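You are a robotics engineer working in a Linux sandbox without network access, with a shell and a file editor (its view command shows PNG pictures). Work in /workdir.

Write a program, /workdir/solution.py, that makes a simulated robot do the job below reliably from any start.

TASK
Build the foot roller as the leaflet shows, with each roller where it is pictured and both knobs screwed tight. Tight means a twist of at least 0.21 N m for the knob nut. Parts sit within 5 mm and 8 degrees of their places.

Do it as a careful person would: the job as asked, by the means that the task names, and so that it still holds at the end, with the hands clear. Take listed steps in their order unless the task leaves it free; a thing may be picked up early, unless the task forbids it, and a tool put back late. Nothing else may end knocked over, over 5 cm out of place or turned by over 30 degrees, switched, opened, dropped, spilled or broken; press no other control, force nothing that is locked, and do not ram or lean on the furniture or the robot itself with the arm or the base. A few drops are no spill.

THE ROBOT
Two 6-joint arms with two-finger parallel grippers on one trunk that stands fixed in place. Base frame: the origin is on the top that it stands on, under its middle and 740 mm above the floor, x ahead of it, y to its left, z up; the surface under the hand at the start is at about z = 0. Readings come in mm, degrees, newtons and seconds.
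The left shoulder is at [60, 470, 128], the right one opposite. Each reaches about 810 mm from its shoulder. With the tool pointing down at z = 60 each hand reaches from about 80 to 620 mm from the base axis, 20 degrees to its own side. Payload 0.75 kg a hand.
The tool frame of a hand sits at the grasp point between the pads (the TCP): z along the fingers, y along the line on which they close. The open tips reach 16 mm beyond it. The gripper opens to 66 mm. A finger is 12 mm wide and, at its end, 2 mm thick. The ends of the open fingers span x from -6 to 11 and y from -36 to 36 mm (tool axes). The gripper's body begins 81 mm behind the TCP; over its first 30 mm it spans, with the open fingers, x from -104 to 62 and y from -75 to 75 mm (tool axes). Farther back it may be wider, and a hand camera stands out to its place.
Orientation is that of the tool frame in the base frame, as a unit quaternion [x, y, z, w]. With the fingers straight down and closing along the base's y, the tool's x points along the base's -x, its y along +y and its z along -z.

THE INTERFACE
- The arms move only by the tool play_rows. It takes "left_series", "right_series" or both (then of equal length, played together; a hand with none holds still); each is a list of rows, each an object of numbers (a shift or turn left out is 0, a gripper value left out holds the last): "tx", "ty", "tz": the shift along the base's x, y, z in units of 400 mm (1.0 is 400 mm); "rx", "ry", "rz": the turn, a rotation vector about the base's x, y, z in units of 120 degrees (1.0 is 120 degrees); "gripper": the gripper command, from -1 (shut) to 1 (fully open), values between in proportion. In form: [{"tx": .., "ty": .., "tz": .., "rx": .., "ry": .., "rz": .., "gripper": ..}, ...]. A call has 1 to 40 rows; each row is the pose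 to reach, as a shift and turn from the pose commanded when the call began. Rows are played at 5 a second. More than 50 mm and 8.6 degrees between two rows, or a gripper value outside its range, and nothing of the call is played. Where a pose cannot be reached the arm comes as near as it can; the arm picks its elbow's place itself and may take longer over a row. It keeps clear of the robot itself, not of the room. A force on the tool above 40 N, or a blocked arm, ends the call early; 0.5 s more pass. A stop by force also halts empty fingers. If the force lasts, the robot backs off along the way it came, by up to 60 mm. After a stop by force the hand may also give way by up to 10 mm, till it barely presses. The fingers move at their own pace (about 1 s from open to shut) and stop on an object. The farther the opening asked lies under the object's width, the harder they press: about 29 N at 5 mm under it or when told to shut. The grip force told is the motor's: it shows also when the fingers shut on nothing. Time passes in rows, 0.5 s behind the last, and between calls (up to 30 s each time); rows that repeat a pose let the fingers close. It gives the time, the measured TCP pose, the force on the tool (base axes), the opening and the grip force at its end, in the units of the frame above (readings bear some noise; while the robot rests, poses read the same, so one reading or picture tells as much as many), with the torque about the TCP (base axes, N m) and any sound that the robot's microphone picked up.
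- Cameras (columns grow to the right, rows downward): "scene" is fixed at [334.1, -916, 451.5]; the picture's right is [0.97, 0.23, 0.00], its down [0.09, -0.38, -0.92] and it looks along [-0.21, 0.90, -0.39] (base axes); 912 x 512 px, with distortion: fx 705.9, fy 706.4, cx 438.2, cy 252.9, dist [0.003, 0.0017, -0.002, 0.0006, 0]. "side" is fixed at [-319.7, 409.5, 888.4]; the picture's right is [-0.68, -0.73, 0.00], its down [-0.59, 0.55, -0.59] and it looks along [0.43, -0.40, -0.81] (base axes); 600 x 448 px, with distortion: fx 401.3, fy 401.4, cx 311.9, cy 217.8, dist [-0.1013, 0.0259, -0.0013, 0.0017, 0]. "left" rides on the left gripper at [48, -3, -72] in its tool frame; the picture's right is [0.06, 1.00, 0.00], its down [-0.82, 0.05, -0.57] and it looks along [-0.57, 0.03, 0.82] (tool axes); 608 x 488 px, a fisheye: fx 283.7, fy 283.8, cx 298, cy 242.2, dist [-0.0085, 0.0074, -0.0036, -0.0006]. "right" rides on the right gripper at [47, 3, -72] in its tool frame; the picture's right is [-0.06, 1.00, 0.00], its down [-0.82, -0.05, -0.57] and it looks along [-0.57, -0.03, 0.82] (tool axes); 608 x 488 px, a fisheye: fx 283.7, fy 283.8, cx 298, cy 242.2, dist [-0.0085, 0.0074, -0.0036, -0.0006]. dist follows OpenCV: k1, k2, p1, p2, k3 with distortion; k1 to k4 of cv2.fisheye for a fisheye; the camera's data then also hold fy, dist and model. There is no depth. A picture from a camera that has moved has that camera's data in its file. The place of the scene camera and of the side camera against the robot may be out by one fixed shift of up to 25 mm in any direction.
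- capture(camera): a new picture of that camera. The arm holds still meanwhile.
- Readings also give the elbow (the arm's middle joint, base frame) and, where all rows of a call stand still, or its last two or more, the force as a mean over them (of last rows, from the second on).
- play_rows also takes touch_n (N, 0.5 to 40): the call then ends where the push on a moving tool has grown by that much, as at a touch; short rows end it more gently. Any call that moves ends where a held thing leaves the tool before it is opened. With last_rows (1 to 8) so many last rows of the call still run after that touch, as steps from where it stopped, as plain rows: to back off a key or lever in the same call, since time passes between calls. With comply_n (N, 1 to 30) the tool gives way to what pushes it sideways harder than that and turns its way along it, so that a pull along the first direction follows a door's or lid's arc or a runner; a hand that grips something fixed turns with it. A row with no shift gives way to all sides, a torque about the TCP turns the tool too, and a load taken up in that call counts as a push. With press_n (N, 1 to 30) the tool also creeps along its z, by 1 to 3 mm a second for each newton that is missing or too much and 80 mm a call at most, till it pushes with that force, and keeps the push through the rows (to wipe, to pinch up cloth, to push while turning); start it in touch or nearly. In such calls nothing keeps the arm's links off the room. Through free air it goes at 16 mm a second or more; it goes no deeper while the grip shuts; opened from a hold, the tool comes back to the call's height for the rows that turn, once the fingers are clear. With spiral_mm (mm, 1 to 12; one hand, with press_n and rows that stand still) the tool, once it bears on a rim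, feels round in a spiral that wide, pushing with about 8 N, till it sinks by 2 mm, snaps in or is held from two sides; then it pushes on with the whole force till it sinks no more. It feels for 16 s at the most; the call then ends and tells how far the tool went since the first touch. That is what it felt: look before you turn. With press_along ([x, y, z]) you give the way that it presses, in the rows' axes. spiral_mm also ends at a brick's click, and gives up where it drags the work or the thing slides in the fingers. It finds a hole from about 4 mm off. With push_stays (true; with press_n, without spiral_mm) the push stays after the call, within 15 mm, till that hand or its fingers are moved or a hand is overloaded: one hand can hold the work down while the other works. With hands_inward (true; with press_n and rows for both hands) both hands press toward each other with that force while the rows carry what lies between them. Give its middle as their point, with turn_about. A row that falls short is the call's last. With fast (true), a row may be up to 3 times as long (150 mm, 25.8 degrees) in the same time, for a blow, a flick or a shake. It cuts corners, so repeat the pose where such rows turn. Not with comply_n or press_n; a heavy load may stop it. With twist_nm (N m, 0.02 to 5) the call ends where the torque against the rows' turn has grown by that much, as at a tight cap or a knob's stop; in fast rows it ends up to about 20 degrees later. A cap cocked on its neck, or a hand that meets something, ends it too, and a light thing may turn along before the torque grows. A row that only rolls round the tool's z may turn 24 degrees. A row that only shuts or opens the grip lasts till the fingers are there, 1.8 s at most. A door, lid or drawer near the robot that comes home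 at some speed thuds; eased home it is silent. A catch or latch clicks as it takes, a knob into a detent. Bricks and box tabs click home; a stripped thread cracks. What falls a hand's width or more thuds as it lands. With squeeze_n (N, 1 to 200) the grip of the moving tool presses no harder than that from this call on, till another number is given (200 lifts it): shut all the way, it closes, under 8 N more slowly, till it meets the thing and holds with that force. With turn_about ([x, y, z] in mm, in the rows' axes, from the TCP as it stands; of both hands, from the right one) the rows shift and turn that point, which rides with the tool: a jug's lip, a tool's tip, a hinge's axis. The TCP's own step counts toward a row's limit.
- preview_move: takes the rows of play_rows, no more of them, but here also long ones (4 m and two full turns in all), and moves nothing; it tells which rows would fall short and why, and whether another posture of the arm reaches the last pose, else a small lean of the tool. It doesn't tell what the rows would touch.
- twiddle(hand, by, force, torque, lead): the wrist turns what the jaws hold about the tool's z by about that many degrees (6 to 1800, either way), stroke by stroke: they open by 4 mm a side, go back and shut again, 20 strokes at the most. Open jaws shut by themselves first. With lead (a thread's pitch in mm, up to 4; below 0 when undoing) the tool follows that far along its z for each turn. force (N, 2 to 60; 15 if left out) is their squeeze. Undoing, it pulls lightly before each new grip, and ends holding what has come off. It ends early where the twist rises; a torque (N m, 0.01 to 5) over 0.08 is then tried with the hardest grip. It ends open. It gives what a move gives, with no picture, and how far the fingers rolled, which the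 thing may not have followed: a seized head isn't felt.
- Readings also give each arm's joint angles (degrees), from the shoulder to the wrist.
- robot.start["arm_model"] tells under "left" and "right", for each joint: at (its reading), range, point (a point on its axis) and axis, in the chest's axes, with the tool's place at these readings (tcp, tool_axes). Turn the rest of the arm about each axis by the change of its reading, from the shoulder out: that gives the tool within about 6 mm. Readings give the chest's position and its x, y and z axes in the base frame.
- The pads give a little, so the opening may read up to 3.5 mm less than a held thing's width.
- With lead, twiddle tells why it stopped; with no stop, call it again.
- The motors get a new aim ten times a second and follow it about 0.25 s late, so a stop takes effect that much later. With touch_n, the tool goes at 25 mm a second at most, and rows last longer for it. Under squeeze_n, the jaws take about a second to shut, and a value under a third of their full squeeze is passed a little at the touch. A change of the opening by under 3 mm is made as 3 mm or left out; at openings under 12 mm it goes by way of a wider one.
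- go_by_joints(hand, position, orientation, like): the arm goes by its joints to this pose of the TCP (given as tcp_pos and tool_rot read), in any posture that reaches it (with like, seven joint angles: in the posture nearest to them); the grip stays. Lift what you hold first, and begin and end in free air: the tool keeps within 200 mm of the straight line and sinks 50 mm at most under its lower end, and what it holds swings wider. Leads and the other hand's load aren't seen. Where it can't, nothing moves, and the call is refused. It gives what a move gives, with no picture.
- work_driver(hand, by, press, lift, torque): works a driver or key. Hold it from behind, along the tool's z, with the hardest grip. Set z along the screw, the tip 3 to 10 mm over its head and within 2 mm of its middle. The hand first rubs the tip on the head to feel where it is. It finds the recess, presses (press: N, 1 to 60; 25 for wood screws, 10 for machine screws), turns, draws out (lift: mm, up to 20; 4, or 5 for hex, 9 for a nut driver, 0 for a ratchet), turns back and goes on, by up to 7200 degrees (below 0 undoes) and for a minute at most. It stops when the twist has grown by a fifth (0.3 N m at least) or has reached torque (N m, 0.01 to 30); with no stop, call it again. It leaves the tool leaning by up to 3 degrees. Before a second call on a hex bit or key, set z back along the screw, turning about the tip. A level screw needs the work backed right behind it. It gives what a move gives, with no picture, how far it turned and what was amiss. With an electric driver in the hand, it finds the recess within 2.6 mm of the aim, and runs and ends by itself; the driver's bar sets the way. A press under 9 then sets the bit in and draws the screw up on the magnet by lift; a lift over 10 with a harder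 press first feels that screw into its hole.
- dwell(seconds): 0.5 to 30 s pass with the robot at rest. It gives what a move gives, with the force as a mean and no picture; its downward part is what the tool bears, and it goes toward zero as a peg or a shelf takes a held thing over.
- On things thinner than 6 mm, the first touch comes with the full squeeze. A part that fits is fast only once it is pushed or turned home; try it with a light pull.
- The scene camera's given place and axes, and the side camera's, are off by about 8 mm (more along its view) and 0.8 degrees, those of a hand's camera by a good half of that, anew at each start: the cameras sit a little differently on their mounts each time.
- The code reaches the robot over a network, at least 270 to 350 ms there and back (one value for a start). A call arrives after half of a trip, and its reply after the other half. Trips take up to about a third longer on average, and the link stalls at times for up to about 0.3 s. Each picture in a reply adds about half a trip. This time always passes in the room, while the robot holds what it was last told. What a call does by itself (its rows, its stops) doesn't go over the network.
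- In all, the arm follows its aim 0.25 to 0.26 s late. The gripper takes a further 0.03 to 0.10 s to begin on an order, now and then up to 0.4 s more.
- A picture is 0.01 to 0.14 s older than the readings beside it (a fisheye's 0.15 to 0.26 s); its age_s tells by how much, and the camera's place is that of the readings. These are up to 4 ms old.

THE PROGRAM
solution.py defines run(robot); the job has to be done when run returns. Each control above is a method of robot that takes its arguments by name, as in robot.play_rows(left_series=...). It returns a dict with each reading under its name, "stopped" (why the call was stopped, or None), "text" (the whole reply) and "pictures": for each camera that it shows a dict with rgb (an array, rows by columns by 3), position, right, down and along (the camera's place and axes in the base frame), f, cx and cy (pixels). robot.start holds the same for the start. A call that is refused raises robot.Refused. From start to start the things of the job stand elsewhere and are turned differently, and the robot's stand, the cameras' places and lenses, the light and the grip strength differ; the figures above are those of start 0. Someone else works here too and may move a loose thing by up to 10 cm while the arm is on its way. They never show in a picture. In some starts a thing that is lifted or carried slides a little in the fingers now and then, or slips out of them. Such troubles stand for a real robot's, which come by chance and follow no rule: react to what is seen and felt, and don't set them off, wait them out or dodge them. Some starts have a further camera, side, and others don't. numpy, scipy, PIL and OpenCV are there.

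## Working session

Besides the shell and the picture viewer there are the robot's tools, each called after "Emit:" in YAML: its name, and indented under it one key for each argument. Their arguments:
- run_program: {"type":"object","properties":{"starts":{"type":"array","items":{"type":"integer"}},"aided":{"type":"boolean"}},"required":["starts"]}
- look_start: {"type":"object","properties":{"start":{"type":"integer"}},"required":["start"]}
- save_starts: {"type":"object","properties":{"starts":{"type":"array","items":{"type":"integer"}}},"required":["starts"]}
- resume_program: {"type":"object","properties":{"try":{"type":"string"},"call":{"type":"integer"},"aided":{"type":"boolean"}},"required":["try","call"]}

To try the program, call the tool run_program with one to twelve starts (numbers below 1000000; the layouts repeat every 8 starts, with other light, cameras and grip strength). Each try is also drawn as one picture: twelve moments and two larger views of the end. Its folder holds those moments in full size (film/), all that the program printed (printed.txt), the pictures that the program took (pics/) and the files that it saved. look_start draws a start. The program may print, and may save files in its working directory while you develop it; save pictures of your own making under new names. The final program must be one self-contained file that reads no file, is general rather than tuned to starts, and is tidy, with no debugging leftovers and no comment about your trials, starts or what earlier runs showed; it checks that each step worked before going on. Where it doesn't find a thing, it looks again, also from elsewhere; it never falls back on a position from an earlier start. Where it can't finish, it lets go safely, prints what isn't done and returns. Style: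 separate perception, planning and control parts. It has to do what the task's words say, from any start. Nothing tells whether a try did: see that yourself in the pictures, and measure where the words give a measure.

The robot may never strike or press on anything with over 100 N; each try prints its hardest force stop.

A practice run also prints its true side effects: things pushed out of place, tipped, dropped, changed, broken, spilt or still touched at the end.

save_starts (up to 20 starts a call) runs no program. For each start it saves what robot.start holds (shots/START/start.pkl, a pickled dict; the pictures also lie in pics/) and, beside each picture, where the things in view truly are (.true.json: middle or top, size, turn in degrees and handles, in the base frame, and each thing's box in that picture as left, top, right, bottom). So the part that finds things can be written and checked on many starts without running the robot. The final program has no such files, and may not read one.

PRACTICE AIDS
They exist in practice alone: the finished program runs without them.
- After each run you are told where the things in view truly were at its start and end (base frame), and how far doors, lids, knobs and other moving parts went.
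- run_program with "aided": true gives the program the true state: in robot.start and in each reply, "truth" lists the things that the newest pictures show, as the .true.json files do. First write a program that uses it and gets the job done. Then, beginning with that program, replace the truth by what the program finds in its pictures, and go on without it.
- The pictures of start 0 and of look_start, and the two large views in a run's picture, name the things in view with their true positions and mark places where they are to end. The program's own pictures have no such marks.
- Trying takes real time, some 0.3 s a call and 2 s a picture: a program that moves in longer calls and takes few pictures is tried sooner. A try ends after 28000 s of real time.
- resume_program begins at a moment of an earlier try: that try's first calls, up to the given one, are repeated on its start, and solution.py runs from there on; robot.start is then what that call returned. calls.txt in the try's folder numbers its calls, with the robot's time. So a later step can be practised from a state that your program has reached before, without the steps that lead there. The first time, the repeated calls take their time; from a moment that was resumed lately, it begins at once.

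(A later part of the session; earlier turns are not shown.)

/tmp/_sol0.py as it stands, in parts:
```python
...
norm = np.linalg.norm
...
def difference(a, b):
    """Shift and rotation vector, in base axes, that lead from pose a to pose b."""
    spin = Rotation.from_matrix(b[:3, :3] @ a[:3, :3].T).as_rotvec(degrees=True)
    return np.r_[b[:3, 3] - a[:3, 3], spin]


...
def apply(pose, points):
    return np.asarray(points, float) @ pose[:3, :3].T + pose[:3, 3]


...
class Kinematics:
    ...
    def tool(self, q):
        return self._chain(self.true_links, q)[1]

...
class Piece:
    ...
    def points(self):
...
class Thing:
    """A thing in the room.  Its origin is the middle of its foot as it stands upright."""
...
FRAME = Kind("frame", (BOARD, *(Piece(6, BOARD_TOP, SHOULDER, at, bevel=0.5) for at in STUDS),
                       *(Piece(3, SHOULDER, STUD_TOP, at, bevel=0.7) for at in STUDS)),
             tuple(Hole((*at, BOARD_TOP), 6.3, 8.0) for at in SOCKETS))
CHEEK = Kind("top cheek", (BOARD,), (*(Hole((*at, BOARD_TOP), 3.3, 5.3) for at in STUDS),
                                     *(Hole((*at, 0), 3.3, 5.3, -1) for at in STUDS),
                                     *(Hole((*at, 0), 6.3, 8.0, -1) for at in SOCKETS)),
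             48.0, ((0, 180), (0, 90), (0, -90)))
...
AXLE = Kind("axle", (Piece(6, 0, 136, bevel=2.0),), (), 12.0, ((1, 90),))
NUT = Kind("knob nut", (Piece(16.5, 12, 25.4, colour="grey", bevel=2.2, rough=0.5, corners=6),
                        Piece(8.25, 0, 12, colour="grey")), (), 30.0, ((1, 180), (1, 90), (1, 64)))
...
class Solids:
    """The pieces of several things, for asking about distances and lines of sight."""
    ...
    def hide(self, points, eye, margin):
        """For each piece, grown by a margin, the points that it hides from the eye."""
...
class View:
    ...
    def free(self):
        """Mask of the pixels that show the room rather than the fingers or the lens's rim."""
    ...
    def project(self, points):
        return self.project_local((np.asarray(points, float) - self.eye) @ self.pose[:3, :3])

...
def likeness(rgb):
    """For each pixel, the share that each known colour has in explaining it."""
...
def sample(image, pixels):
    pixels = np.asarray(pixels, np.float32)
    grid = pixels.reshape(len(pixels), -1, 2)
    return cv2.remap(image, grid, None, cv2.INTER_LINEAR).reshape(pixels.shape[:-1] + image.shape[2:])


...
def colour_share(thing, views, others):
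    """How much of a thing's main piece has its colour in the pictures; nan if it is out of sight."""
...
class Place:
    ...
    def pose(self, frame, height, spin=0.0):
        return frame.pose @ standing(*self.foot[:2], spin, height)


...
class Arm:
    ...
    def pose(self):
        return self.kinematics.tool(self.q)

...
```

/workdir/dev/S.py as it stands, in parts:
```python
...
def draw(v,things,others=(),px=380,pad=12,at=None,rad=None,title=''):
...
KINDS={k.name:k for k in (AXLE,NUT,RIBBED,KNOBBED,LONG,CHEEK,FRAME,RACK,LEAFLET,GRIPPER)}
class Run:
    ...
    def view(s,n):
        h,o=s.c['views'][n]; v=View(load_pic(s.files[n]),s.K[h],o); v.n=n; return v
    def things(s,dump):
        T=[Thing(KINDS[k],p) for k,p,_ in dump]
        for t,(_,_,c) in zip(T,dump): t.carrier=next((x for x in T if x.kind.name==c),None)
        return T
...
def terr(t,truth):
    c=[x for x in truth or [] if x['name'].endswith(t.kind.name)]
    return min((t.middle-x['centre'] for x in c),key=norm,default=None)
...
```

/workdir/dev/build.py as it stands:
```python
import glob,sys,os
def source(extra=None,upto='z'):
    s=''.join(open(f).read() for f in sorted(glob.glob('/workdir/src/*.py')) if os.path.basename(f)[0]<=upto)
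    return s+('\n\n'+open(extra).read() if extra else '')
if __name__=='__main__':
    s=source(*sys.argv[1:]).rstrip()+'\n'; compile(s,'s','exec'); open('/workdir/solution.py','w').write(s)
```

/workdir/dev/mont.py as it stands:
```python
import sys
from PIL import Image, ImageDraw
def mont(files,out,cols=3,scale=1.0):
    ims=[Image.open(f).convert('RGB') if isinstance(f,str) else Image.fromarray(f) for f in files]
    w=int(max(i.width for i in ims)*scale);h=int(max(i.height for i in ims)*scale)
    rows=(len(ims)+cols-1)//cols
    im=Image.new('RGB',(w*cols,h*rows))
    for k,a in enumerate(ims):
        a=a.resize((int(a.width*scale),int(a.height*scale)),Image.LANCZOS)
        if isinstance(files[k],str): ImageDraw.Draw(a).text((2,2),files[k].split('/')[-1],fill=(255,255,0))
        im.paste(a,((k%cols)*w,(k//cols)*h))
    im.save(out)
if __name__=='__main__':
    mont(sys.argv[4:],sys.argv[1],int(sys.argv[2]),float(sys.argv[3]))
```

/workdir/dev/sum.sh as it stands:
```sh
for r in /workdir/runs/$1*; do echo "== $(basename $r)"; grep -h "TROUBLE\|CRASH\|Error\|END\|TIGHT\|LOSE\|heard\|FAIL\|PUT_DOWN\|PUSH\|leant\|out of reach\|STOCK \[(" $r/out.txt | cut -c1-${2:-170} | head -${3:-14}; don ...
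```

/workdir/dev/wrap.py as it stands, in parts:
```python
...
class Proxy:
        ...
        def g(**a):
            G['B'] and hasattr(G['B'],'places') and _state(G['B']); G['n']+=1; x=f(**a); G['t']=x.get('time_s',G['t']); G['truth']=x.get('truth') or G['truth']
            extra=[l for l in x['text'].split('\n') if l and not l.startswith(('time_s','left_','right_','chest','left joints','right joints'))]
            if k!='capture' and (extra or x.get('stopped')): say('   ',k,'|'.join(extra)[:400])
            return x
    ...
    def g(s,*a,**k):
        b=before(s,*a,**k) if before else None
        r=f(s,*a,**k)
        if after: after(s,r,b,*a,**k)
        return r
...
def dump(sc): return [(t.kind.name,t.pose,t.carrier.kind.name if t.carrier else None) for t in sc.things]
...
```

```bash
cd /workdir; grep -n "FILL top cheek" -B4 -A44 runs/018_start105/out.txt | cut -d- -f2- | cut -c1-190; grep -h "leant\|out of reach" runs/018*/out.txt | cut -c1-150 | head
```

```text
#457 1005s    move miss [ 0.1 -0.0 -0.5  0.1 -0.1 -0.3] F [0.6 0.0 1.1] foot [204.1 -32.6 108.1] 
#458 1005s    track_held ribbed roller ok 0.64/139 [203.8 -32.6 108.3 -72.2   0.5] d [-0.0  0.1  0.2] 
#463 1013s    track_seated ribbed roller ok 0.58/100 [203.8 -32.7 100.7 -86.9   0.0] d [-0.3  0.0  1.0] 
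#463 1013s    track frame ok 0.68/340 [192.4  18.8  -0.3 -87.2   0.0] d [0.1 0.3 0.0] 
272:#463 1013s FILL top cheek
#463 1013s  close_on top cheek right [ 276.2 -291.4   21.7 -109.4  150.0] cost 9.5
#467 1026s    track top cheek ok 0.80/104 [ 275.5 -292.8    1.8 -109.5    0.0] d [-0.7 -1.4  0.1] 
#469 1029s    track top cheek ok 0.82/149 [ 275.1 -293.4    1.4 -109.5    0.0] d [-0.3 -0.5 -0.4] 
#470 1031s    settle True 1 [-0.4  0.2 -1.1] [-0.0  0.3  0.1] F [2.9 1.5 0.7]
#472 1035s    settle True 1 [-0.6 -0.1  1.0] [-0.2  0.1 -0.1] F [0.6 0.6 1.3]
#473 1037s    grip 47.6 24.0
#476 1044s    track_held top cheek ok 0.63/94 [ 273.0 -294.2  183.6 -109.5    0.7] d [-0.4 -0.1 -0.4] 
#478 1049s    track_held top cheek ok 0.74/92 [106.1  45.4 196.6 -87.3   0.4] d [-0.0 -0.1  0.0] 
#478 1049s    track frame ok 0.76/59 [193.4  19.5  -0.3 -86.0   0.0] d [0.9 0.6 0.0] 
#478 1049s  line_up 0.0 (0, 0)
#482 1057s    settle True 2 [0.4 0.3 0.3] [-0.1  0.3 -0.3] F [ 1.3  1.7 -1.9]
#483 1057s    track_held top cheek ok 0.68/92 [192.8  18.9 169.3 -85.7   0.3] d [-0.0 -0.1 -0.0] 
#484 1061s    move miss [ 1.4  2.0 13.3  1.5 -0.1 -0.4] F [-1.0 -2.7 13.7] foot [194.8  22.0 162.9] 
#488 1067s    track_held top cheek ok 0.72/89 [107.8  41.7 197.3 -85.7   2.1] d [ 0.1 -0.7  0.4] 
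#488 1067s    track frame ok 0.68/22 [193.6  20.9  -0.3 -84.6   0.0] d [0.2 1.4 0.0] 
#488 1067s  line_up 0.0 (0, 0)
#491 1074s    settle True 1 [ 0.3 -0.0  1.1] [ 0.2 -0.0 -0.1] F [0.3 0.8 0.0]
#492 1074s    track_held top cheek ok 0.68/88 [193.4  20.9 168.4 -84.5   0.2] d [-0.0 -0.1  0.0] 
#493 1078s    move miss [ 1.5  0.8  4.8  0.8  0.1 -0.4] F [1.1 2.0 4.3] foot [195.0  21.9 154.5] 
#494 1080s    move miss [ 1.3  3.0 22.2  3.1 -0.3 -0.6] F [ 1.6 -5.1 19.6] foot [195.0  24.9 152.8] 
#495 1080s    track_held top cheek ok 0.67/58 [194.9  22.4 154.6 -85.3   5.7] d [-0.2 -2.2  1.7] 
#497 1085s    move miss [ -1.4  -1.8 -17.3  -2.0   0.6   0.5] F [ -0.1   0.5 -11.7] foot [193.3  20.3 170.4] PUSH
#497 1085s TROUBLE the place of the top cheek cannot be reached with this grip
#499 1089s    move miss [-0.6 -0.2 -3.6 -0.6  0.2 -0.0] F [  0.0  -0.6 -11.4] foot [191.1  17.3 200.0] PUSH
#499 1089s  SEARCH [193.8  22.8 187.7]
#511 1119s    relocate frame FAIL 0.12/1741 [193.6  20.9  -0.3 -84.6   0.0] d [ -5.7 -46.2   0.0] 
#512 1126s TROUBLE the place of the top cheek cannot be reached with this grip
#512 1126s  SEARCH [ 315.2 -422.4  282.8]
#523 1150s    relocate frame FAIL 0.12/1388 [193.6  20.9  -0.3 -84.6   0.0] d [  7.4 -50.3   0.0] 
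#524 1158s  PUT_DOWN
#526 1171s    track_held top cheek FAIL 0.42/34 [  73.8 -150.2   46.3 -120.3    0.3] d [-1.4 -3.0  1.9] 
#530 1179s    settle True 3 [-0.5 -1.2 -2.5] [-0.2  0.3 -0.1] F [ 3.5  0.2 12.1]
#531 1182s    move miss [-0.4  3.9  7.9  1.3 -0.2  0.2] F [ 1.0 -4.6 20.9] foot [  74.7 -145.7    7.4] 
#534 1187s  close_on top cheek right [  74.4 -146.8   20.0 -120.1  170.0] cost 3.2
#537 1192s    relocate frame FAIL 0.14/433 [193.6  20.9  -0.3 -84.6   0.0] d [ 4.5 51.5  0.0] 
#537 1192s    track top cheek ok 0.69/154 [  76.9 -142.1    0.7 -120.4    0.0] d [2.5 4.7 0.7] 
#539 1199s    track top cheek ok 0.81/193 [  79.8 -137.2    1.5 -120.4    0.0] d [2.8 4.9 0.8] 
#540 1201s    settle True 1 [-0.1 -0.3  1.7] [ 0.2  0.4 -0.1] F [ 0.3 -3.1  0.2]
#542 1206s    settle True 1 [ 0.3 -0.1 -0.3] [-0.0 -0.2  0.0] F [-0.4 -0.2  1.4]
#543 1207s    grip 47.6 24.2
#546 1214s    track_held top cheek ok 0.72/133 [  77.9 -139.1  182.0 -120.0    0.7] d [-0.3  0.2 -3.7] 
#548 1217s    track_held top cheek ok 0.78/133 [104.5  42.8 195.5 -84.9   0.3] d [-0.0  0.1  0.0] 
#548 1217s    track frame FAIL 0.11/187 [193.6  20.9  -0.3 -84.6   0.0] d [  3.1 -47.0   0.0] 
#548 1217s    relocate frame FAIL 0.45/33 [193.6  20.9  -0.3 -84.6   0.0] d [-135.6   84.0    0.0] 
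```

View /workdir/runs/018_start105/film.png

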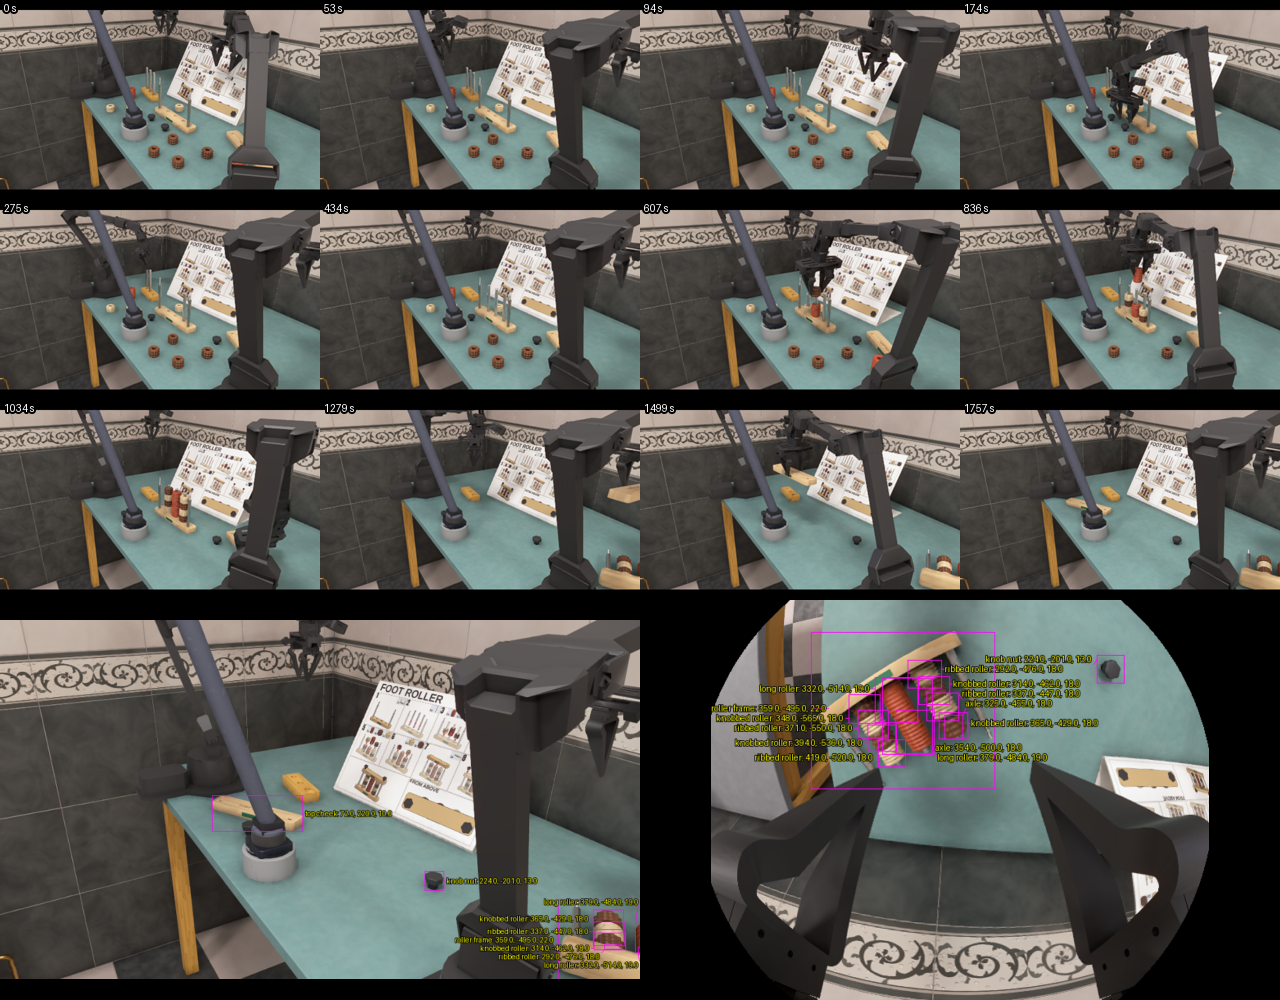

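```bash
cd /workdir/dev; python3 - <<'E'
from S import *
for r in sorted(glob.glob('/workdir/runs/01[78]*')):
    R=Run(r); F=R.fits
    n0=next(f['n'] for f in F if f['tag']=='track_held' and f['kind']=='top cheek')
    pre=[f for f in F if f['tag']=='track' and f['kind']=='frame' and f['n']<n0][-1]
    post=[f for f in F if f['tag']=='track' and f['kind']=='frame' and f['n']>n0][:2]
    L=open(r+'/out.txt').read().split('\n')
    cnt=lambda f:next(l for l in L if l.startswith(f"#{f['n']} ") and 'track frame' in l).split()[5]
    i=next(k for k,l in enumerate(L) if 'FILL top cheek' in l); mv=next(l for l in L[i:] if 'move miss' in l); co=next(l for l in L[i:] if 'close_on top' in l)
    print(r[-3:],pre['views'][0][1][0],cnt(pre),'|',post[0]['views'][0][1][0],cnt(post[0]),difference(pre['pose'],post[0]['pose'])[[0,1,5]].round(1),'lean',co.split(']')[0].split()[-1],mv[mv.index('miss')+4:mv.index('foot')])
R=Run('018_start105'); ims=[]
for n in (478,488,495):
    v=R.view(n); f=[f for f in R.fits if f['n']==n][-1]; T=R.things(f['scene']); 
    ims.append(draw(v,[t for t in T if t.kind in (FRAME,CHEEK) or t.carrier],T,px=420,at=v.eye+v.pose[:3,2]*100,rad=260,title=str(n)))
cv2.imwrite('/tmp/a.png',np.hstack(ims)[...,::-1])
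E
```

```text
t16 r 0.66/450 | r 0.67/366 [-0.5  0.6  0. ] lean 180.0  [-0.2 -0.6 -2.0 -0.0 -0.1  0.2] F [0.2 1.4 0.0] 
t17 l 0.68/342 | r 0.63/339 [ 0.1  0.8 -0.6] lean 180.0  [ 0.1 -0.4  6.9  0.6 -0.2  0.2] F [0.4 2.5 3.1] 
t18 r 0.59/306 | l 0.73/157 [ 1.1 -0.3 -0.2] lean 170.0  [ 0.2 -0.2  2.0 -0.3  0.1 -0.2] F [-0.4  1.4  1.9] 
t19 l 0.67/374 | r 0.70/184 [ 0.5  0.7 -0.4] lean 180.0  [-0.2  0.6 -2.1 -0.1  0.2  0.1] F [-0.3  1.8  0.4] 
t20 l 0.70/356 | r 0.75/150 [-0.6  1.2  0.4] lean 170.0  [-0.1  0.1 11.2  1.3  0.0 -0.1] F [-0.4 -2.3 16.6] 
t21 r 0.60/312 | l 0.71/182 [ 4.1 -1.7 -0.1] lean 170.0  [-0.7  0.0  1.9 -0.1 -0.0 -0.2] F [ 0.6 -0.9 -0.1] 
t22 l 0.55/303 | r 0.78/122 [-0.1  1.6 -0.1] lean 160.0  [-0.4 -0.1  2.2 -0.0 -0.1 -0.1] F [-0.7 -0.9  1.9] 
t23 l 0.71/351 | r 0.74/129 [-1.2 -0.1  0.1] lean 180.0  [ 0.1  0.6  0.8  0.1  0.2 -0.1] F [ 0.4 -0.4 -0.2] 
100 l 0.65/348 | r 0.60/328 [-0.7  0.7  0.3] lean 170.0  [ 0.2  0.4  0.7  0.2  0.1 -0.0] F [1.3 3.0 0.9] 
101 r 0.65/314 | l 0.73/157 [0.5 0.  0.3] lean 170.0  [0.5 1.1 0.1 0.1 0.1 0.2] F [-0.7 -0.3 -0.8] 
102 l 0.59/298 | r 0.66/275 [ 0.1 -0.2  0.6] lean 160.0  [-0.2 -0.1  2.3  0.6 -0.3  0.0] F [2.0 3.9 0.0] 
103 l 0.70/340 | r 0.65/381 [0.  0.9 0. ] lean 180.0  [-0.7 -0.5  0.7  0.1  0.1  0.1] F [1.4 4.5 0.0] 
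104 l 0.71/362 | r 0.71/301 [-0.2 -0.4  0.3] lean 180.0  [-0.3  0.1 -0.1  0.1 -0.1 -0.0] F [0.8 1.4 1.0] 
105 l 0.68/340 | r 0.76/59 [0.9 0.6 1.2] lean 150.0  [ 1.4  2.0 13.3  1.5 -0.1 -0.4] F [-1.0 -2.7 13.7] 
106 r 0.65/309 | l 0.71/206 [ 1.3 -1.2 -0.1] lean 170.0  [-0.3  0.6 -1.0  0.2 -0.1 -0.2] F [ 0.3 -0.5  0.3] 
107 l 0.63/396 | r 0.60/314 [0.4 0.6 0. ] lean 180.0  [-0.3 -0.7  5.7  0.5 -0.0 -0.1] F [1.3 4.0 1.0] 
108 l 0.67/331 | r 0.62/191 [-0.3  1.1  0.4] lean 170.0  [-0.6 -0.2  7.8  0.7 -0.3 -0.0] F [ 0.4  0.8 -0.1] 
109 r 0.64/306 | l 0.74/153 [ 1.9 -0.5 -0.3] lean 170.0  [ 0.1  1.1  2.6  0.1 -0.1  0.3] F [ 0.4 -0.9  1.2] 
110 l 0.62/303 | r 0.77/122 [0.3 0.  0.3] lean 160.0  [ 0.2  0.8 10.7  1.3  0.1 -0.2] F [-0.8 -2.0 13.5] 
111 l 0.66/361 | r 0.61/300 [ 0.7  0.2 -0.4] lean 180.0  [-0.2 -0.2  0.4  0.3 -0.1  0.2] F [ 2.1  4.7 -0.4] 
```

View /tmp/a.png

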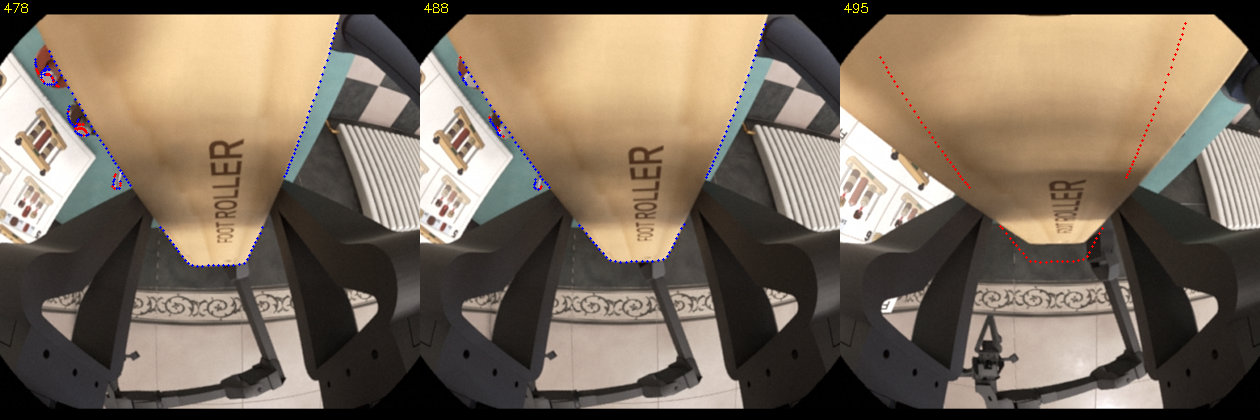

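```bash
cd /workdir/dev; python3 - <<'E'
from S import *
for r in sorted(glob.glob('/workdir/runs/017*')):
    R=Run(r); F=R.fits
    n0=next(f['n'] for f in F if f['tag']=='track_held' and f['kind']=='top cheek')
    n1=next(f['n'] for f in F if f['tag']=='track_seated' and f['kind']=='top cheek')
    pre=[f for f in F if f['tag']=='track' and f['kind']=='frame' and f['n']<n0][-1]
    out=[]
    for f in [pre]+[f for f in F if pre['n']<f['n']<n1 and f['kind'] in('frame','top cheek') and f['tag'] in('track','track_held')][1:11]:
        t=Thing(KINDS[f['kind']],f['pose']); e=terr(t,f['truth'])
        if e is not None: e=f['pose'][:3,:3].T@e
        out.append(f"{'F' if f['kind']=='frame' else 'H' if f['tag']=='track_held' else 'c'}"+('' if e is None else '%.1f,%.1f'%tuple(e[:2])))
    print(r[-2:],*out)
E
for s in 017_start20 018_start110; do grep "FILL top cheek" -A22 ../runs/$s/out.txt | grep "track\|move" | cut -c1-112 | sed 's/  */ /g'; done
```

```text
16 F0.4,-1.8 c1.1,-5.0 H0.8,-5.1 H0.0,-2.3 F-0.1,-2.4 H0.5,-2.5 H0.4,-2.2
17 F-3.1,1.8 c-4.2,1.1 H-4.4,1.0 H-2.3,3.3 F-3.9,2.0 H-2.9,3.0 H-3.1,2.4
18 F1.1,-5.0 c0.4,-7.0 H0.8,-6.5 H1.5,-6.4 F0.7,-6.1 H1.9,-6.0 H1.6,-6.9
19 F-3.0,1.9 c-3.4,4.3 H-4.3,3.9 H-4.5,0.8 F-3.8,2.1 H-3.5,1.2 H-3.7,1.9
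20 F-1.0,-2.8 c-1.2,-4.4 H-0.8,-4.9 H-1.6,-4.3 F-2.2,-3.3 H-1.7,-4.1 H-0.9,-4.0 F-2.3,-3.3 H-1.2,-4.6 H-1.6,-4.2
21 F3.6,1.1 c2.7,-1.7 c2.0,-1.4 c2.5,-1.9 H2.2,-1.2 H1.8,-2.4 F1.2,-2.7 H1.9,-2.8 H1.3,-2.8
22 F2.9,4.3 c1.6,4.4 H1.5,3.8 H2.0,3.3 F1.2,4.2 H2.3,4.3 H2.5,3.9
23 F0.8,7.7 c-89.0,-3.8 c-0.2,9.3 c-0.0,9.0 H0.3,7.7 H1.1,5.9 F1.0,6.5 H1.4,6.6 H0.8,7.1
#425 879s track top cheek ok 0.80/148 [ 226.6 -258.4 2.4 -93.8 0.0] d [-0.2 -0.7 0.2] err[-4.4 1.6 
#427 882s track top cheek ok 0.75/182 [ 226.7 -258.5 2.0 -93.8 0.0] d [ 0.0 -0.1 -0.4] err[-4.3 1.5 
#433 895s track_held top cheek ok 0.60/154 [ 225.1 -260.0 185.7 -93.8 0.9] d [-0.5 -0.0 0.0] err[-4.8 
#435 900s track_held top cheek ok 0.62/152 [ 99.7 45.3 198.4 -87.0 0.6] d [ 0.0 -0.1 0.1] err[-4.4 1.4 
#435 900s track frame ok 0.75/150 [184.6 23.0 0.7 -86.1 0.0] d [-0.6 1.2 0.0] err[-3.4 2.0 0.2] ttil
#438 905s track_held top cheek ok 0.64/152 [184.8 23.4 171.4 -86.1 0.3] d [ 0.0 -0.0 -0.0] err[-4.2 1.4 
#439 909s move miss [-0.1 0.1 11.2 1.3 0.0 -0.1] F [-0.4 -2.3 16.6] foot [184.5 23.6 161.8] 
#443 915s track_held top cheek ok 0.63/152 [ 98.0 45.5 199.5 -86.3 1.1] d [ 0.0 -0.5 0.2] err[-4.0 0.7 
#443 915s track frame ok 0.77/149 [184.6 23.1 0.7 -85.8 0.0] d [-0.0 0.1 0.0] err[-3.4 2.1 0.2] ttil
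#447 922s track_held top cheek ok 0.65/151 [184.3 22.9 169.1 -86.0 0.2] d [-0.0 -0.0 -0.0] err[-4.7 0.9 
#448 925s move miss [-0.3 -0.7 6.8 0.7 -0.0 -0.0] F [-0.2 0.3 -1.0] foot [184.3 22.6 157.5] 
#449 928s move miss [ 0.1 0.2 1.7 0.3 -0.2 0.2] F [-0.1 -0.7 3.4] foot [184.7 23.4 133.3] 
#450 928s track_held top cheek ok 0.67/140 [184.7 23.2 133.0 -85.8 0.3] d [-0.0 0.1 0.0] err[-4.3 1.3 
#455 935s track_seated top cheek ok 0.71/167 [184.6 23.1 131.7 -85.8 0.0] d [0.3 1.1 1.1] err[-4.4 1.1 0
#455 935s track frame ok 0.68/177 [184.8 25.7 0.7 -85.8 0.0] d [0.2 2.6 0.0] err[-4.2 3.7 0.2] ttilt 0
#408 877s track top cheek ok 0.84/127 [ 266.7 -187.0 2.5 -85.4 0.0] d [-0.3 -0.4 0.4] 
#410 880s track top cheek ok 0.83/166 [ 266.9 -187.6 2.3 -85.4 0.0] d [ 0.2 -0.5 -0.2] 
#416 893s track_held top cheek ok 0.70/114 [ 266.9 -189.5 183.5 -86.0 0.4] d [-0.7 0.1 -0.1] 
#418 898s track_held top cheek ok 0.74/115 [103.4 101.4 198.6 -90.6 0.4] d [-0.0 0.0 -0.0] 
#418 898s track frame ok 0.77/122 [187.4 70.2 0.5 -90.3 0.0] d [0.3 0.0 0.0] 
#424 908s track_held top cheek ok 0.77/115 [187.6 70.0 171.3 -90.5 0.5] d [-0.0 0.0 0.0] 
#425 912s move miss [ 0.2 0.8 10.7 1.3 0.1 -0.2] F [-0.8 -2.0 13.5] foot [187.6 71.5 161.3] 
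#429 918s track_held top cheek ok 0.75/112 [100.7 100.2 202.9 -90.3 0.6] d [-0.0 -0.5 0.1] 
#429 918s track frame ok 0.78/119 [187.1 71.3 0.5 -90.5 0.0] d [-0.3 1.1 0.0] 
#433 925s track_held top cheek ok 0.78/112 [186.7 71.1 171.2 -90.5 0.1] d [-0.0 -0.0 0.0] 
#434 928s move miss [-0.5 -0.1 1.5 0.5 0.2 -0.0] F [-0.3 0.9 0.3] foot [186.5 71.4 152.0] 
#435 930s move miss [-0.6 0.2 2.5 0.7 -0.1 0.1] F [1.0 2.2 3.5] foot [186.5 71.8 134.1] 
#436 930s track_held top cheek ok 0.73/110 [186.7 71.7 133.9 -90.4 1.2] d [0.0 0.2 0.0] 
#441 938s track_seated top cheek ok 0.78/154 [187.1 71.3 131.5 -90.5 0.0] d [-0.6 0.4 0.2] 
#441 938s track frame ok 0.72/161 [186.6 72.1 0.5 -90.8 0.0] d [-0.5 0.8 0.0] 
```

```bash
cd /workdir/dev; python3 - <<'E'
from S import *
from collections import defaultdict
D=defaultdict(list)
for r in sorted(glob.glob('/workdir/runs/01[78]*')):
    R=Run(r)
    for n,h,q0,a0,aims,q,F,load,op,t in R.c['moves']:
        d=difference(R.K[h].tool(q0),R.K[h].tool(q))
        if load and d[2]>8 and norm(d[:2])<12: D[load].append((round(float(F[2]),1),r[-3:],n))
for k,v in D.items(): print(k,len(v),sorted(v)[:4],np.percentile([x[0] for x in v],[5,50,95]))
E
sh sum.sh 018 150 6 | grep -v "TIGHT\|END" | grep -A7 "102\|108\|109" | sed 's/  */ /g' | cut -c1-140
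```

```text
axle 120 [(-4.2, 't20', 88), (-4.0, '106', 85), (-3.8, 't17', 106), (-3.7, '107', 66)] [-3.6 -2.5 -1.9]
ribbed roller 161 [(-4.1, '106', 263), (-3.5, '100', 441), (-3.5, '108', 171), (-3.5, '108', 406)] [-3.2 -2.2 -1.4]
long roller 78 [(-4.2, '102', 298), (-4.0, 't20', 325), (-3.6, '106', 313), (-3.6, '109', 341)] [-3.43 -2.5  -1.5 ]
knobbed roller 165 [(-3.7, '111', 366), (-3.6, '107', 223), (-3.5, 't20', 221), (-3.5, 't21', 191)] [-3.38 -2.3  -1.3 ]
top cheek 55 [(-11.7, '105', 497), (-11.4, '105', 499), (-10.8, '105', 498), (-5.0, '105', 474)] [-6.74 -3.7  -2.84]
knob nut 102 [(-4.0, '100', 631), (-3.5, '108', 515), (-3.5, 't18', 449), (-3.3, '106', 591)] [-3.2 -2.2 -1.4]
== 018_start102
#424 900s track knob nut FAIL 0.06/86 [ 61.7 151.0 1.8 -122.9 0.0] d [ 0.1 0.7 -0.0] 
#424 900s TROUBLE the knob nut is not where it was
#439 943s STOCK [('knob nut', array([ 61.3, 218.9, 1.3, -0.6, 0.0]), '')] missing []
== 018_start103
== 018_start104
== 018_start105
#67 185s PUT_DOWN
--
#497 1085s move miss [ -1.4 -1.8 -17.3 -2.0 0.6 0.5] F [ -0.1 0.5 -11.7] foot [193.3 20.3 170.4] PUSH
#497 1085s TROUBLE the place of the top cheek cannot be reached with this grip
== 018_start106
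#68 180s PUT_DOWN
== 018_start107
== 018_start108
#68 184s PUT_DOWN
#658 1364s track_held knob nut FAIL 0.30/61 [186.6 -53.3 181.8 48.4 0.3] d [ 0.0 -1.1 1.9] 
#664 1372s track_held knob nut FAIL 0.30/62 [180.6 -73.2 168.8 48.0 0.4] d [-0.1 0.1 0.2] 
#666 1376s track_held knob nut FAIL 0.30/61 [180.7 -72.3 157.3 48.6 0.3] d [0.6 0.6 9.8] 
#670 1383s track_seated knob nut FAIL 0.30/86 [180.5 -72.9 156.7 -86.6 0.0] d [-0.8 1.7 -1.3] 
== 018_start109
#62 166s track_seated axle FAIL 0.75/104 [ -19.2 -221.0 3.7 108.0 0.4] d [-0.1 -0.1 -0.0] 
#62 166s TROUBLE the axle is not where it was
#76 204s STOCK [('axle', array([ -19.1, -220.9, 3.8, 78.0, 0.5]), '')] missing []
== 018_start110
== 018_start111
```

```bash
cd /workdir/dev; grep "FILL right knob" -A200 ../runs/018_start108/out.txt | grep "knob nut\|grip\|TIGHT" | sed 's/  */ /g' | cut -c1-110; python3 - <<'E'
from S import *
R=Run('018_start108'); ims=[]
fs=[f for f in R.fits if f['kind']=='knob nut' and f['n']>650 and not f['ok']]
for f in [fs[0],fs[3],fs[-1]]:
    v=R.view(f['n']); T=R.things(f['scene']); T=[t for t in T if not(t.kind is NUT and norm(t.foot-f['before'][:3,3])<5)]; t=Thing(NUT,f['pose'])
    ims.append(draw(v,[t],T+[t],px=330,pad=30,title=str(f['n'])))
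R=Run('018_start109'); f=[f for f in R.fits if f['n']==62][-1]; v=R.view(62); t=Thing(AXLE,f['pose']); ims.append(draw(v,[t],[t],px=330,pad=30,title='109/62 %.2f'%colour_share(t,[v],[])))
cv2.imwrite('/tmp/a.png',np.hstack(ims)[...,::-1])
E
```

```text
#644 1335s FILL right knob nut
#644 1335s close_on knob nut right [ 74.1 -248.5 21.0 -150.3 172.0] cost 0.4
#647 1342s track knob nut ok 0.65/38 [ 74.7 -247.3 -0.0 -0.5 0.0] d [ 0.6 1.2 -0.0] 
#649 1345s track knob nut ok 0.55/82 [ 74.6 -247.3 0.0 -0.8 0.0] d [-0.0 0.0 0.0] 
#653 1352s grip 30.4 33.1
#656 1359s track_held knob nut ok 0.48/61 [ 73.8 -249.2 185.0 -1.0 0.7] d [-0.7 0.4 0.8] 
#658 1364s track_held knob nut FAIL 0.30/61 [186.6 -53.3 181.8 48.4 0.3] d [ 0.0 -1.1 1.9] 
#664 1372s track_held knob nut FAIL 0.30/62 [180.6 -73.2 168.8 48.0 0.4] d [-0.1 0.1 0.2] 
#666 1376s track_held knob nut FAIL 0.30/61 [180.7 -72.3 157.3 48.6 0.3] d [0.6 0.6 9.8] 
#670 1383s track_seated knob nut FAIL 0.30/86 [180.5 -72.9 156.7 -86.6 0.0] d [-0.8 1.7 -1.3] 
#672 1388s track_seated knob nut FAIL 0.30/52 [179.4 -72.4 156.7 -87.0 0.0] d [ 2.4 1.2 -1.7] 
#674 1398s track_seated knob nut ok 0.40/54 [179.5 -72.9 157.0 -67.5 0.0] d [-0.5 -0.6 0.3] 
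#683 1425s grip 47.4 32.5
#683 1425s close_on knob nut right [178.6 -72.9 178.0 -37.4 180.0] cost 0.5
#686 1434s track_seated knob nut ok 0.38/59 [179.0 -72.2 155.9 109.4 0.0] d [ 0.4 0.7 -1.1] 
#688 1437s track_seated knob nut ok 0.40/82 [178.9 -72.1 156.0 109.0 0.0] d [-0.1 0.1 0.1] 
#691 1443s grip 29.4 33.2
#792 1629s TIGHT 0.50
#796 1634s track_seated knob nut FAIL 0.30/91 [178.9 -72.1 156.0 109.0 0.0] d [ 0.5 0.2 -5.2] 
#802 1649s TROUBLE the right knob nut is not seen to sit on the cheek
#822 1704s grip 47.4 33.2
#822 1704s close_on knob nut right [179.0 -72.0 177.0 -41.1 180.0] cost 0.5
#825 1713s track_seated knob nut ok 0.36/57 [178.6 -71.7 149.2 108.0 0.0] d [-0.2 0.4 -6.8] 
#827 1716s track_seated knob nut ok 0.38/88 [178.6 -72.2 149.9 108.0 0.0] d [-0.0 -0.4 0.7] 
#830 1723s grip 30.1 33.2
#833 1727s TIGHT 0.53
#837 1732s track_seated knob nut ok 0.40/90 [178.3 -72.7 150.5 99.3 0.0] d [-0.3 -0.5 0.6] 
```

View /tmp/a.png

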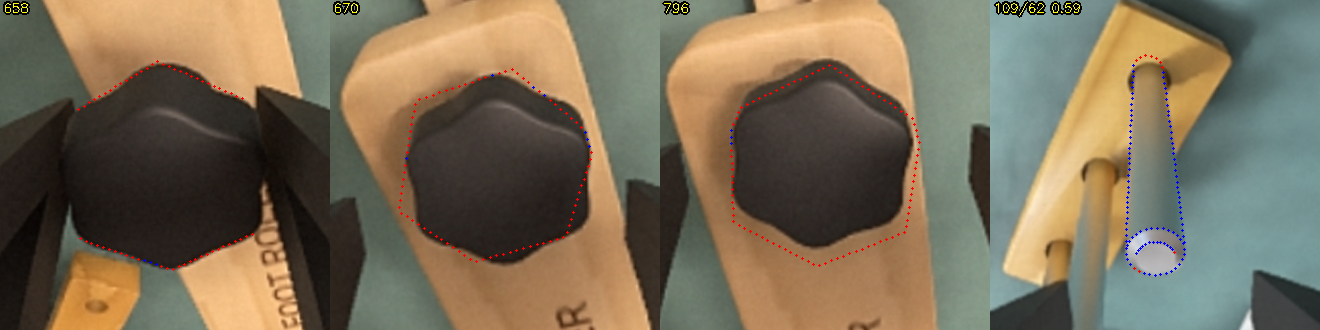

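```bash
cd /workdir/dev; cat > cast.py <<'E'
from S import *
def rat(px):
    l=np.log(px.reshape(-1,3)+8.0); return np.c_[l[:,0]-l[:,1],l[:,1]-l[:,2],l[:,1]]
rows=[]
for r in sorted(glob.glob('/workdir/runs/01[78]*')):
    R=Run(r)
    for f in R.fits:
        if f['tag'] not in('track','track_held','track_seated') or len(f['views'])!=1 or f['support']<0.29 or f['kind'] in('frame',): continue
        v=R.view(f['views'][0][0]); t=Thing(KINDS[f['kind']],f['pose']); p=t.kind.pieces[0]; m=p.points.mean(0)
        pts=apply(t.pose,m+(p.points-m)*.7); px=v.project(pts); ok=sample(v.free,px)>0
        O=[o for o in R.things(f['scene']) if not(o.kind is t.kind and norm(o.foot-f['before'][:3,3])<5)]
        ok&=~Solids(O).hide(pts,v.eye,0).any(0)
        if ok.sum()<30: continue
        im=v.rgb[::4,::4][v.free[::4,::4]>0]; tab=im[likeness(im)['table']>.5]
        fp=apply(v.tool,[(x,s*(v.opening/2+y),z) for s in(-1,1) for z in np.linspace(-40,-5,12) for x in (8,12) for y in (2,5)])
        rows.append((r[-3:],v.hand,f['kind'],f['n'],np.median(rat(sample(v.rgb,px)[ok]),0),np.median(rat(tab),0),np.median(rat(sample(v.rgb,v.project(fp))),0),f['support'],colour_share(t,[v],O),rat(im.mean(0))[0]))
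pickle.dump(rows,open('/tmp/cast.pkl','wb'))
E
python3 cast.py; python3 - <<'E'
import pickle,numpy as np
np.set_printoptions(precision=2,suppress=True,linewidth=200)
R=pickle.load(open('/tmp/cast.pkl','rb'))
out=[]
for key in sorted({r[:2] for r in R}):
    A=[r for r in R if r[:2]==key]; N=[r for r in A if r[2]=='knob nut']
    out.append((min(r[8] for r in N),key[0],key[1][0],'tab',np.nanmedian([r[5] for r in A],0),np.nanstd([r[5] for r in A],0)[:2],'fing',np.median([r[6] for r in A],0),np.std([r[6] for r in A],0)[:2],'nut',np.median([r[4] for r in N],0),np.std([r[4] for r in N],0)[:2]))
out.sort(key=lambda o:o[0])
for o in out[:6]+out[-3:]: print('%.2f'%o[0],*o[1:])
for k in sorted({r[2] for r in R}):
    A=[r for r in R if r[2]==k and np.isfinite(r[5]).all()]; x=np.array([r[4] for r in A]); t=np.array([r[5] for r in A]); g=np.array([r[6] for r in A])
    def res(*cols):
        M=np.column_stack([np.ones(len(x)),x[:,2],x[:,2]**2,*cols]); return (x[:,:2]-M@np.linalg.lstsq(M,x[:,:2],rcond=None)[0]).std(0).round(3).tolist()
    print(k,len(A),'raw',res(),'tab',res(t[:,:2]),'fing',res(g[:,:2]),'share',np.nanpercentile([r[8] for r in A],[0,1,5]),'sup',np.percentile([r[7] for r in A],[0,1,5]),'lev',np.percentile(x[:,2],[1,50,99]))
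E
```

```text
Traceback (most recent call last):
  File "<stdin>", line 7, in <module>
ValueError: min() iterable argument is empty
```

```bash
cd /workdir/dev; cat > cast2.py <<'E'
import pickle,numpy as np,sys
np.set_printoptions(precision=2,suppress=True,linewidth=200)
R=pickle.load(open('/tmp/cast.pkl','rb'))
out=[]
for key in sorted({r[:2] for r in R}):
    A=[r for r in R if r[:2]==key]; N=[r for r in A if r[2]=='knob nut']
    if N: out.append((min(r[8] for r in N),key[0],key[1][0],'tab',np.nanmedian([r[5] for r in A],0),np.nanstd([r[5] for r in A],0)[:2],'fing',np.median([r[6] for r in A],0),np.std([r[6] for r in A],0)[:2],'nut',np.median([r[4] for r in N],0),np.std([r[4] for r in N],0)[:2]))
out.sort(key=lambda o:o[0])
for o in out[:5]+out[-2:]: print('%.2f'%o[0],*o[1:])
for k in sorted({r[2] for r in R}):
    A=[r for r in R if r[2]==k and np.isfinite(r[5]).all()]; x=np.array([r[4] for r in A]); t=np.array([r[5] for r in A]); g=np.array([r[6] for r in A])
    def res(*cols):
        M=np.column_stack([np.ones(len(x)),x[:,2],x[:,2]**2,*cols]); return (x[:,:2]-M@np.linalg.lstsq(M,x[:,:2],rcond=None)[0]).std(0).round(3).tolist()
    print(k,len(A),'raw',res(),'tab',res(t[:,:2]),'fing',res(g[:,:2]),'share',np.nanpercentile([r[8] for r in A],[0,1,5]),'sup',np.percentile([r[7] for r in A],[0,1,5]),'lev',np.percentile(x[:,2],[1,50,99]))
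E
python3 cast2.py | sed 's/  */ /g'
```

```text
axle 688 raw [0.072, 0.068] tab [0.069, 0.064] fing [0.068, 0.065] share [0.06 0.38 0.62] sup [0.55 0.59 0.63] lev [4.59 5.02 5.36]
knobbed roller 580 raw [0.047, 0.044] tab [0.036, 0.03] fing [0.037, 0.031] share [0.29 0.46 0.71] sup [0.49 0.56 0.64] lev [3.78 4.22 4.96]
long roller 280 raw [0.05, 0.051] tab [0.046, 0.041] fing [0.047, 0.043] share [0.66 0.79 0.85] sup [0.54 0.59 0.66] lev [3.81 4.34 5.07]
rack 122 raw [0.026, 0.085] tab [0.024, 0.082] fing [0.024, 0.084] share [0.4 0.48 0.5 ] sup [0.64 0.64 0.66] lev [4.98 5.23 5.45]
ribbed roller 568 raw [0.021, 0.031] tab [0.018, 0.023] fing [0.02, 0.028] share [0.41 0.44 0.56] sup [0.42 0.44 0.49] lev [4.59 5.14 5.57]
top cheek 189 raw [0.036, 0.036] tab [0.024, 0.023] fing [0.031, 0.031] share [0.18 0.26 0.36] sup [0.42 0.47 0.52] lev [4.88 5.31 5.56]
```

```bash
cd /workdir/dev; sed -i 's/ok.sum()<30/ok.sum()<len(ok)\/4/' cast.py; python3 cast.py; python3 cast2.py | sed 's/  */ /g' | grep "nut"
```

```text
0.24 108 r tab [-0.11 0.11 4.91] [0. 0.] fing [0.15 0.15 3.71] [0.05 0.03] nut [0.12 0.09 3.94] [0.01 0.01]
0.30 103 l tab [-0.16 0.07 5.26] [0.01 0. ] fing [0.06 0.11 4.13] [0.04 0.02] nut [0.06 0.05 4.29] [0.02 0.01]
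0.43 t21 r tab [-0.2 0.02 5.25] [0.01 0. ] fing [0. 0.05 3.98] [0.05 0.03] nut [-0.01 -0.01 4.69] [0.01 0. ]
0.43 102 l tab [-0.17 0.03 5.25] [0.01 0. ] fing [0.06 0.05 4.03] [0.04 0.03] nut [0.04 0. 4.31] [0.01 0.01]
0.51 101 r tab [-0.16 0.05 5.27] [0.01 0.01] fing [0.04 0.1 4.03] [0.05 0.03] nut [0.03 0.04 4.61] [0.02 0.01]
0.90 105 l tab [-0.19 0.02 5.04] [0.01 0. ] fing [0.04 0.04 3.85] [0.04 0.03] nut [ 0.01 -0. 4.24] [0. 0.01]
0.93 102 r tab [-0.22 0. 4.97] [0. 0.] fing [0.05 0.04 3.84] [0.05 0.03] nut [ 0. -0.03 4.32] [0.01 0.01]
knob nut 444 raw [0.031, 0.029] tab [0.014, 0.01] fing [0.019, 0.014] share [0.24 0.31 0.56] sup [0.3 0.3 0.48] lev [3.64 4.15 4.89]
```

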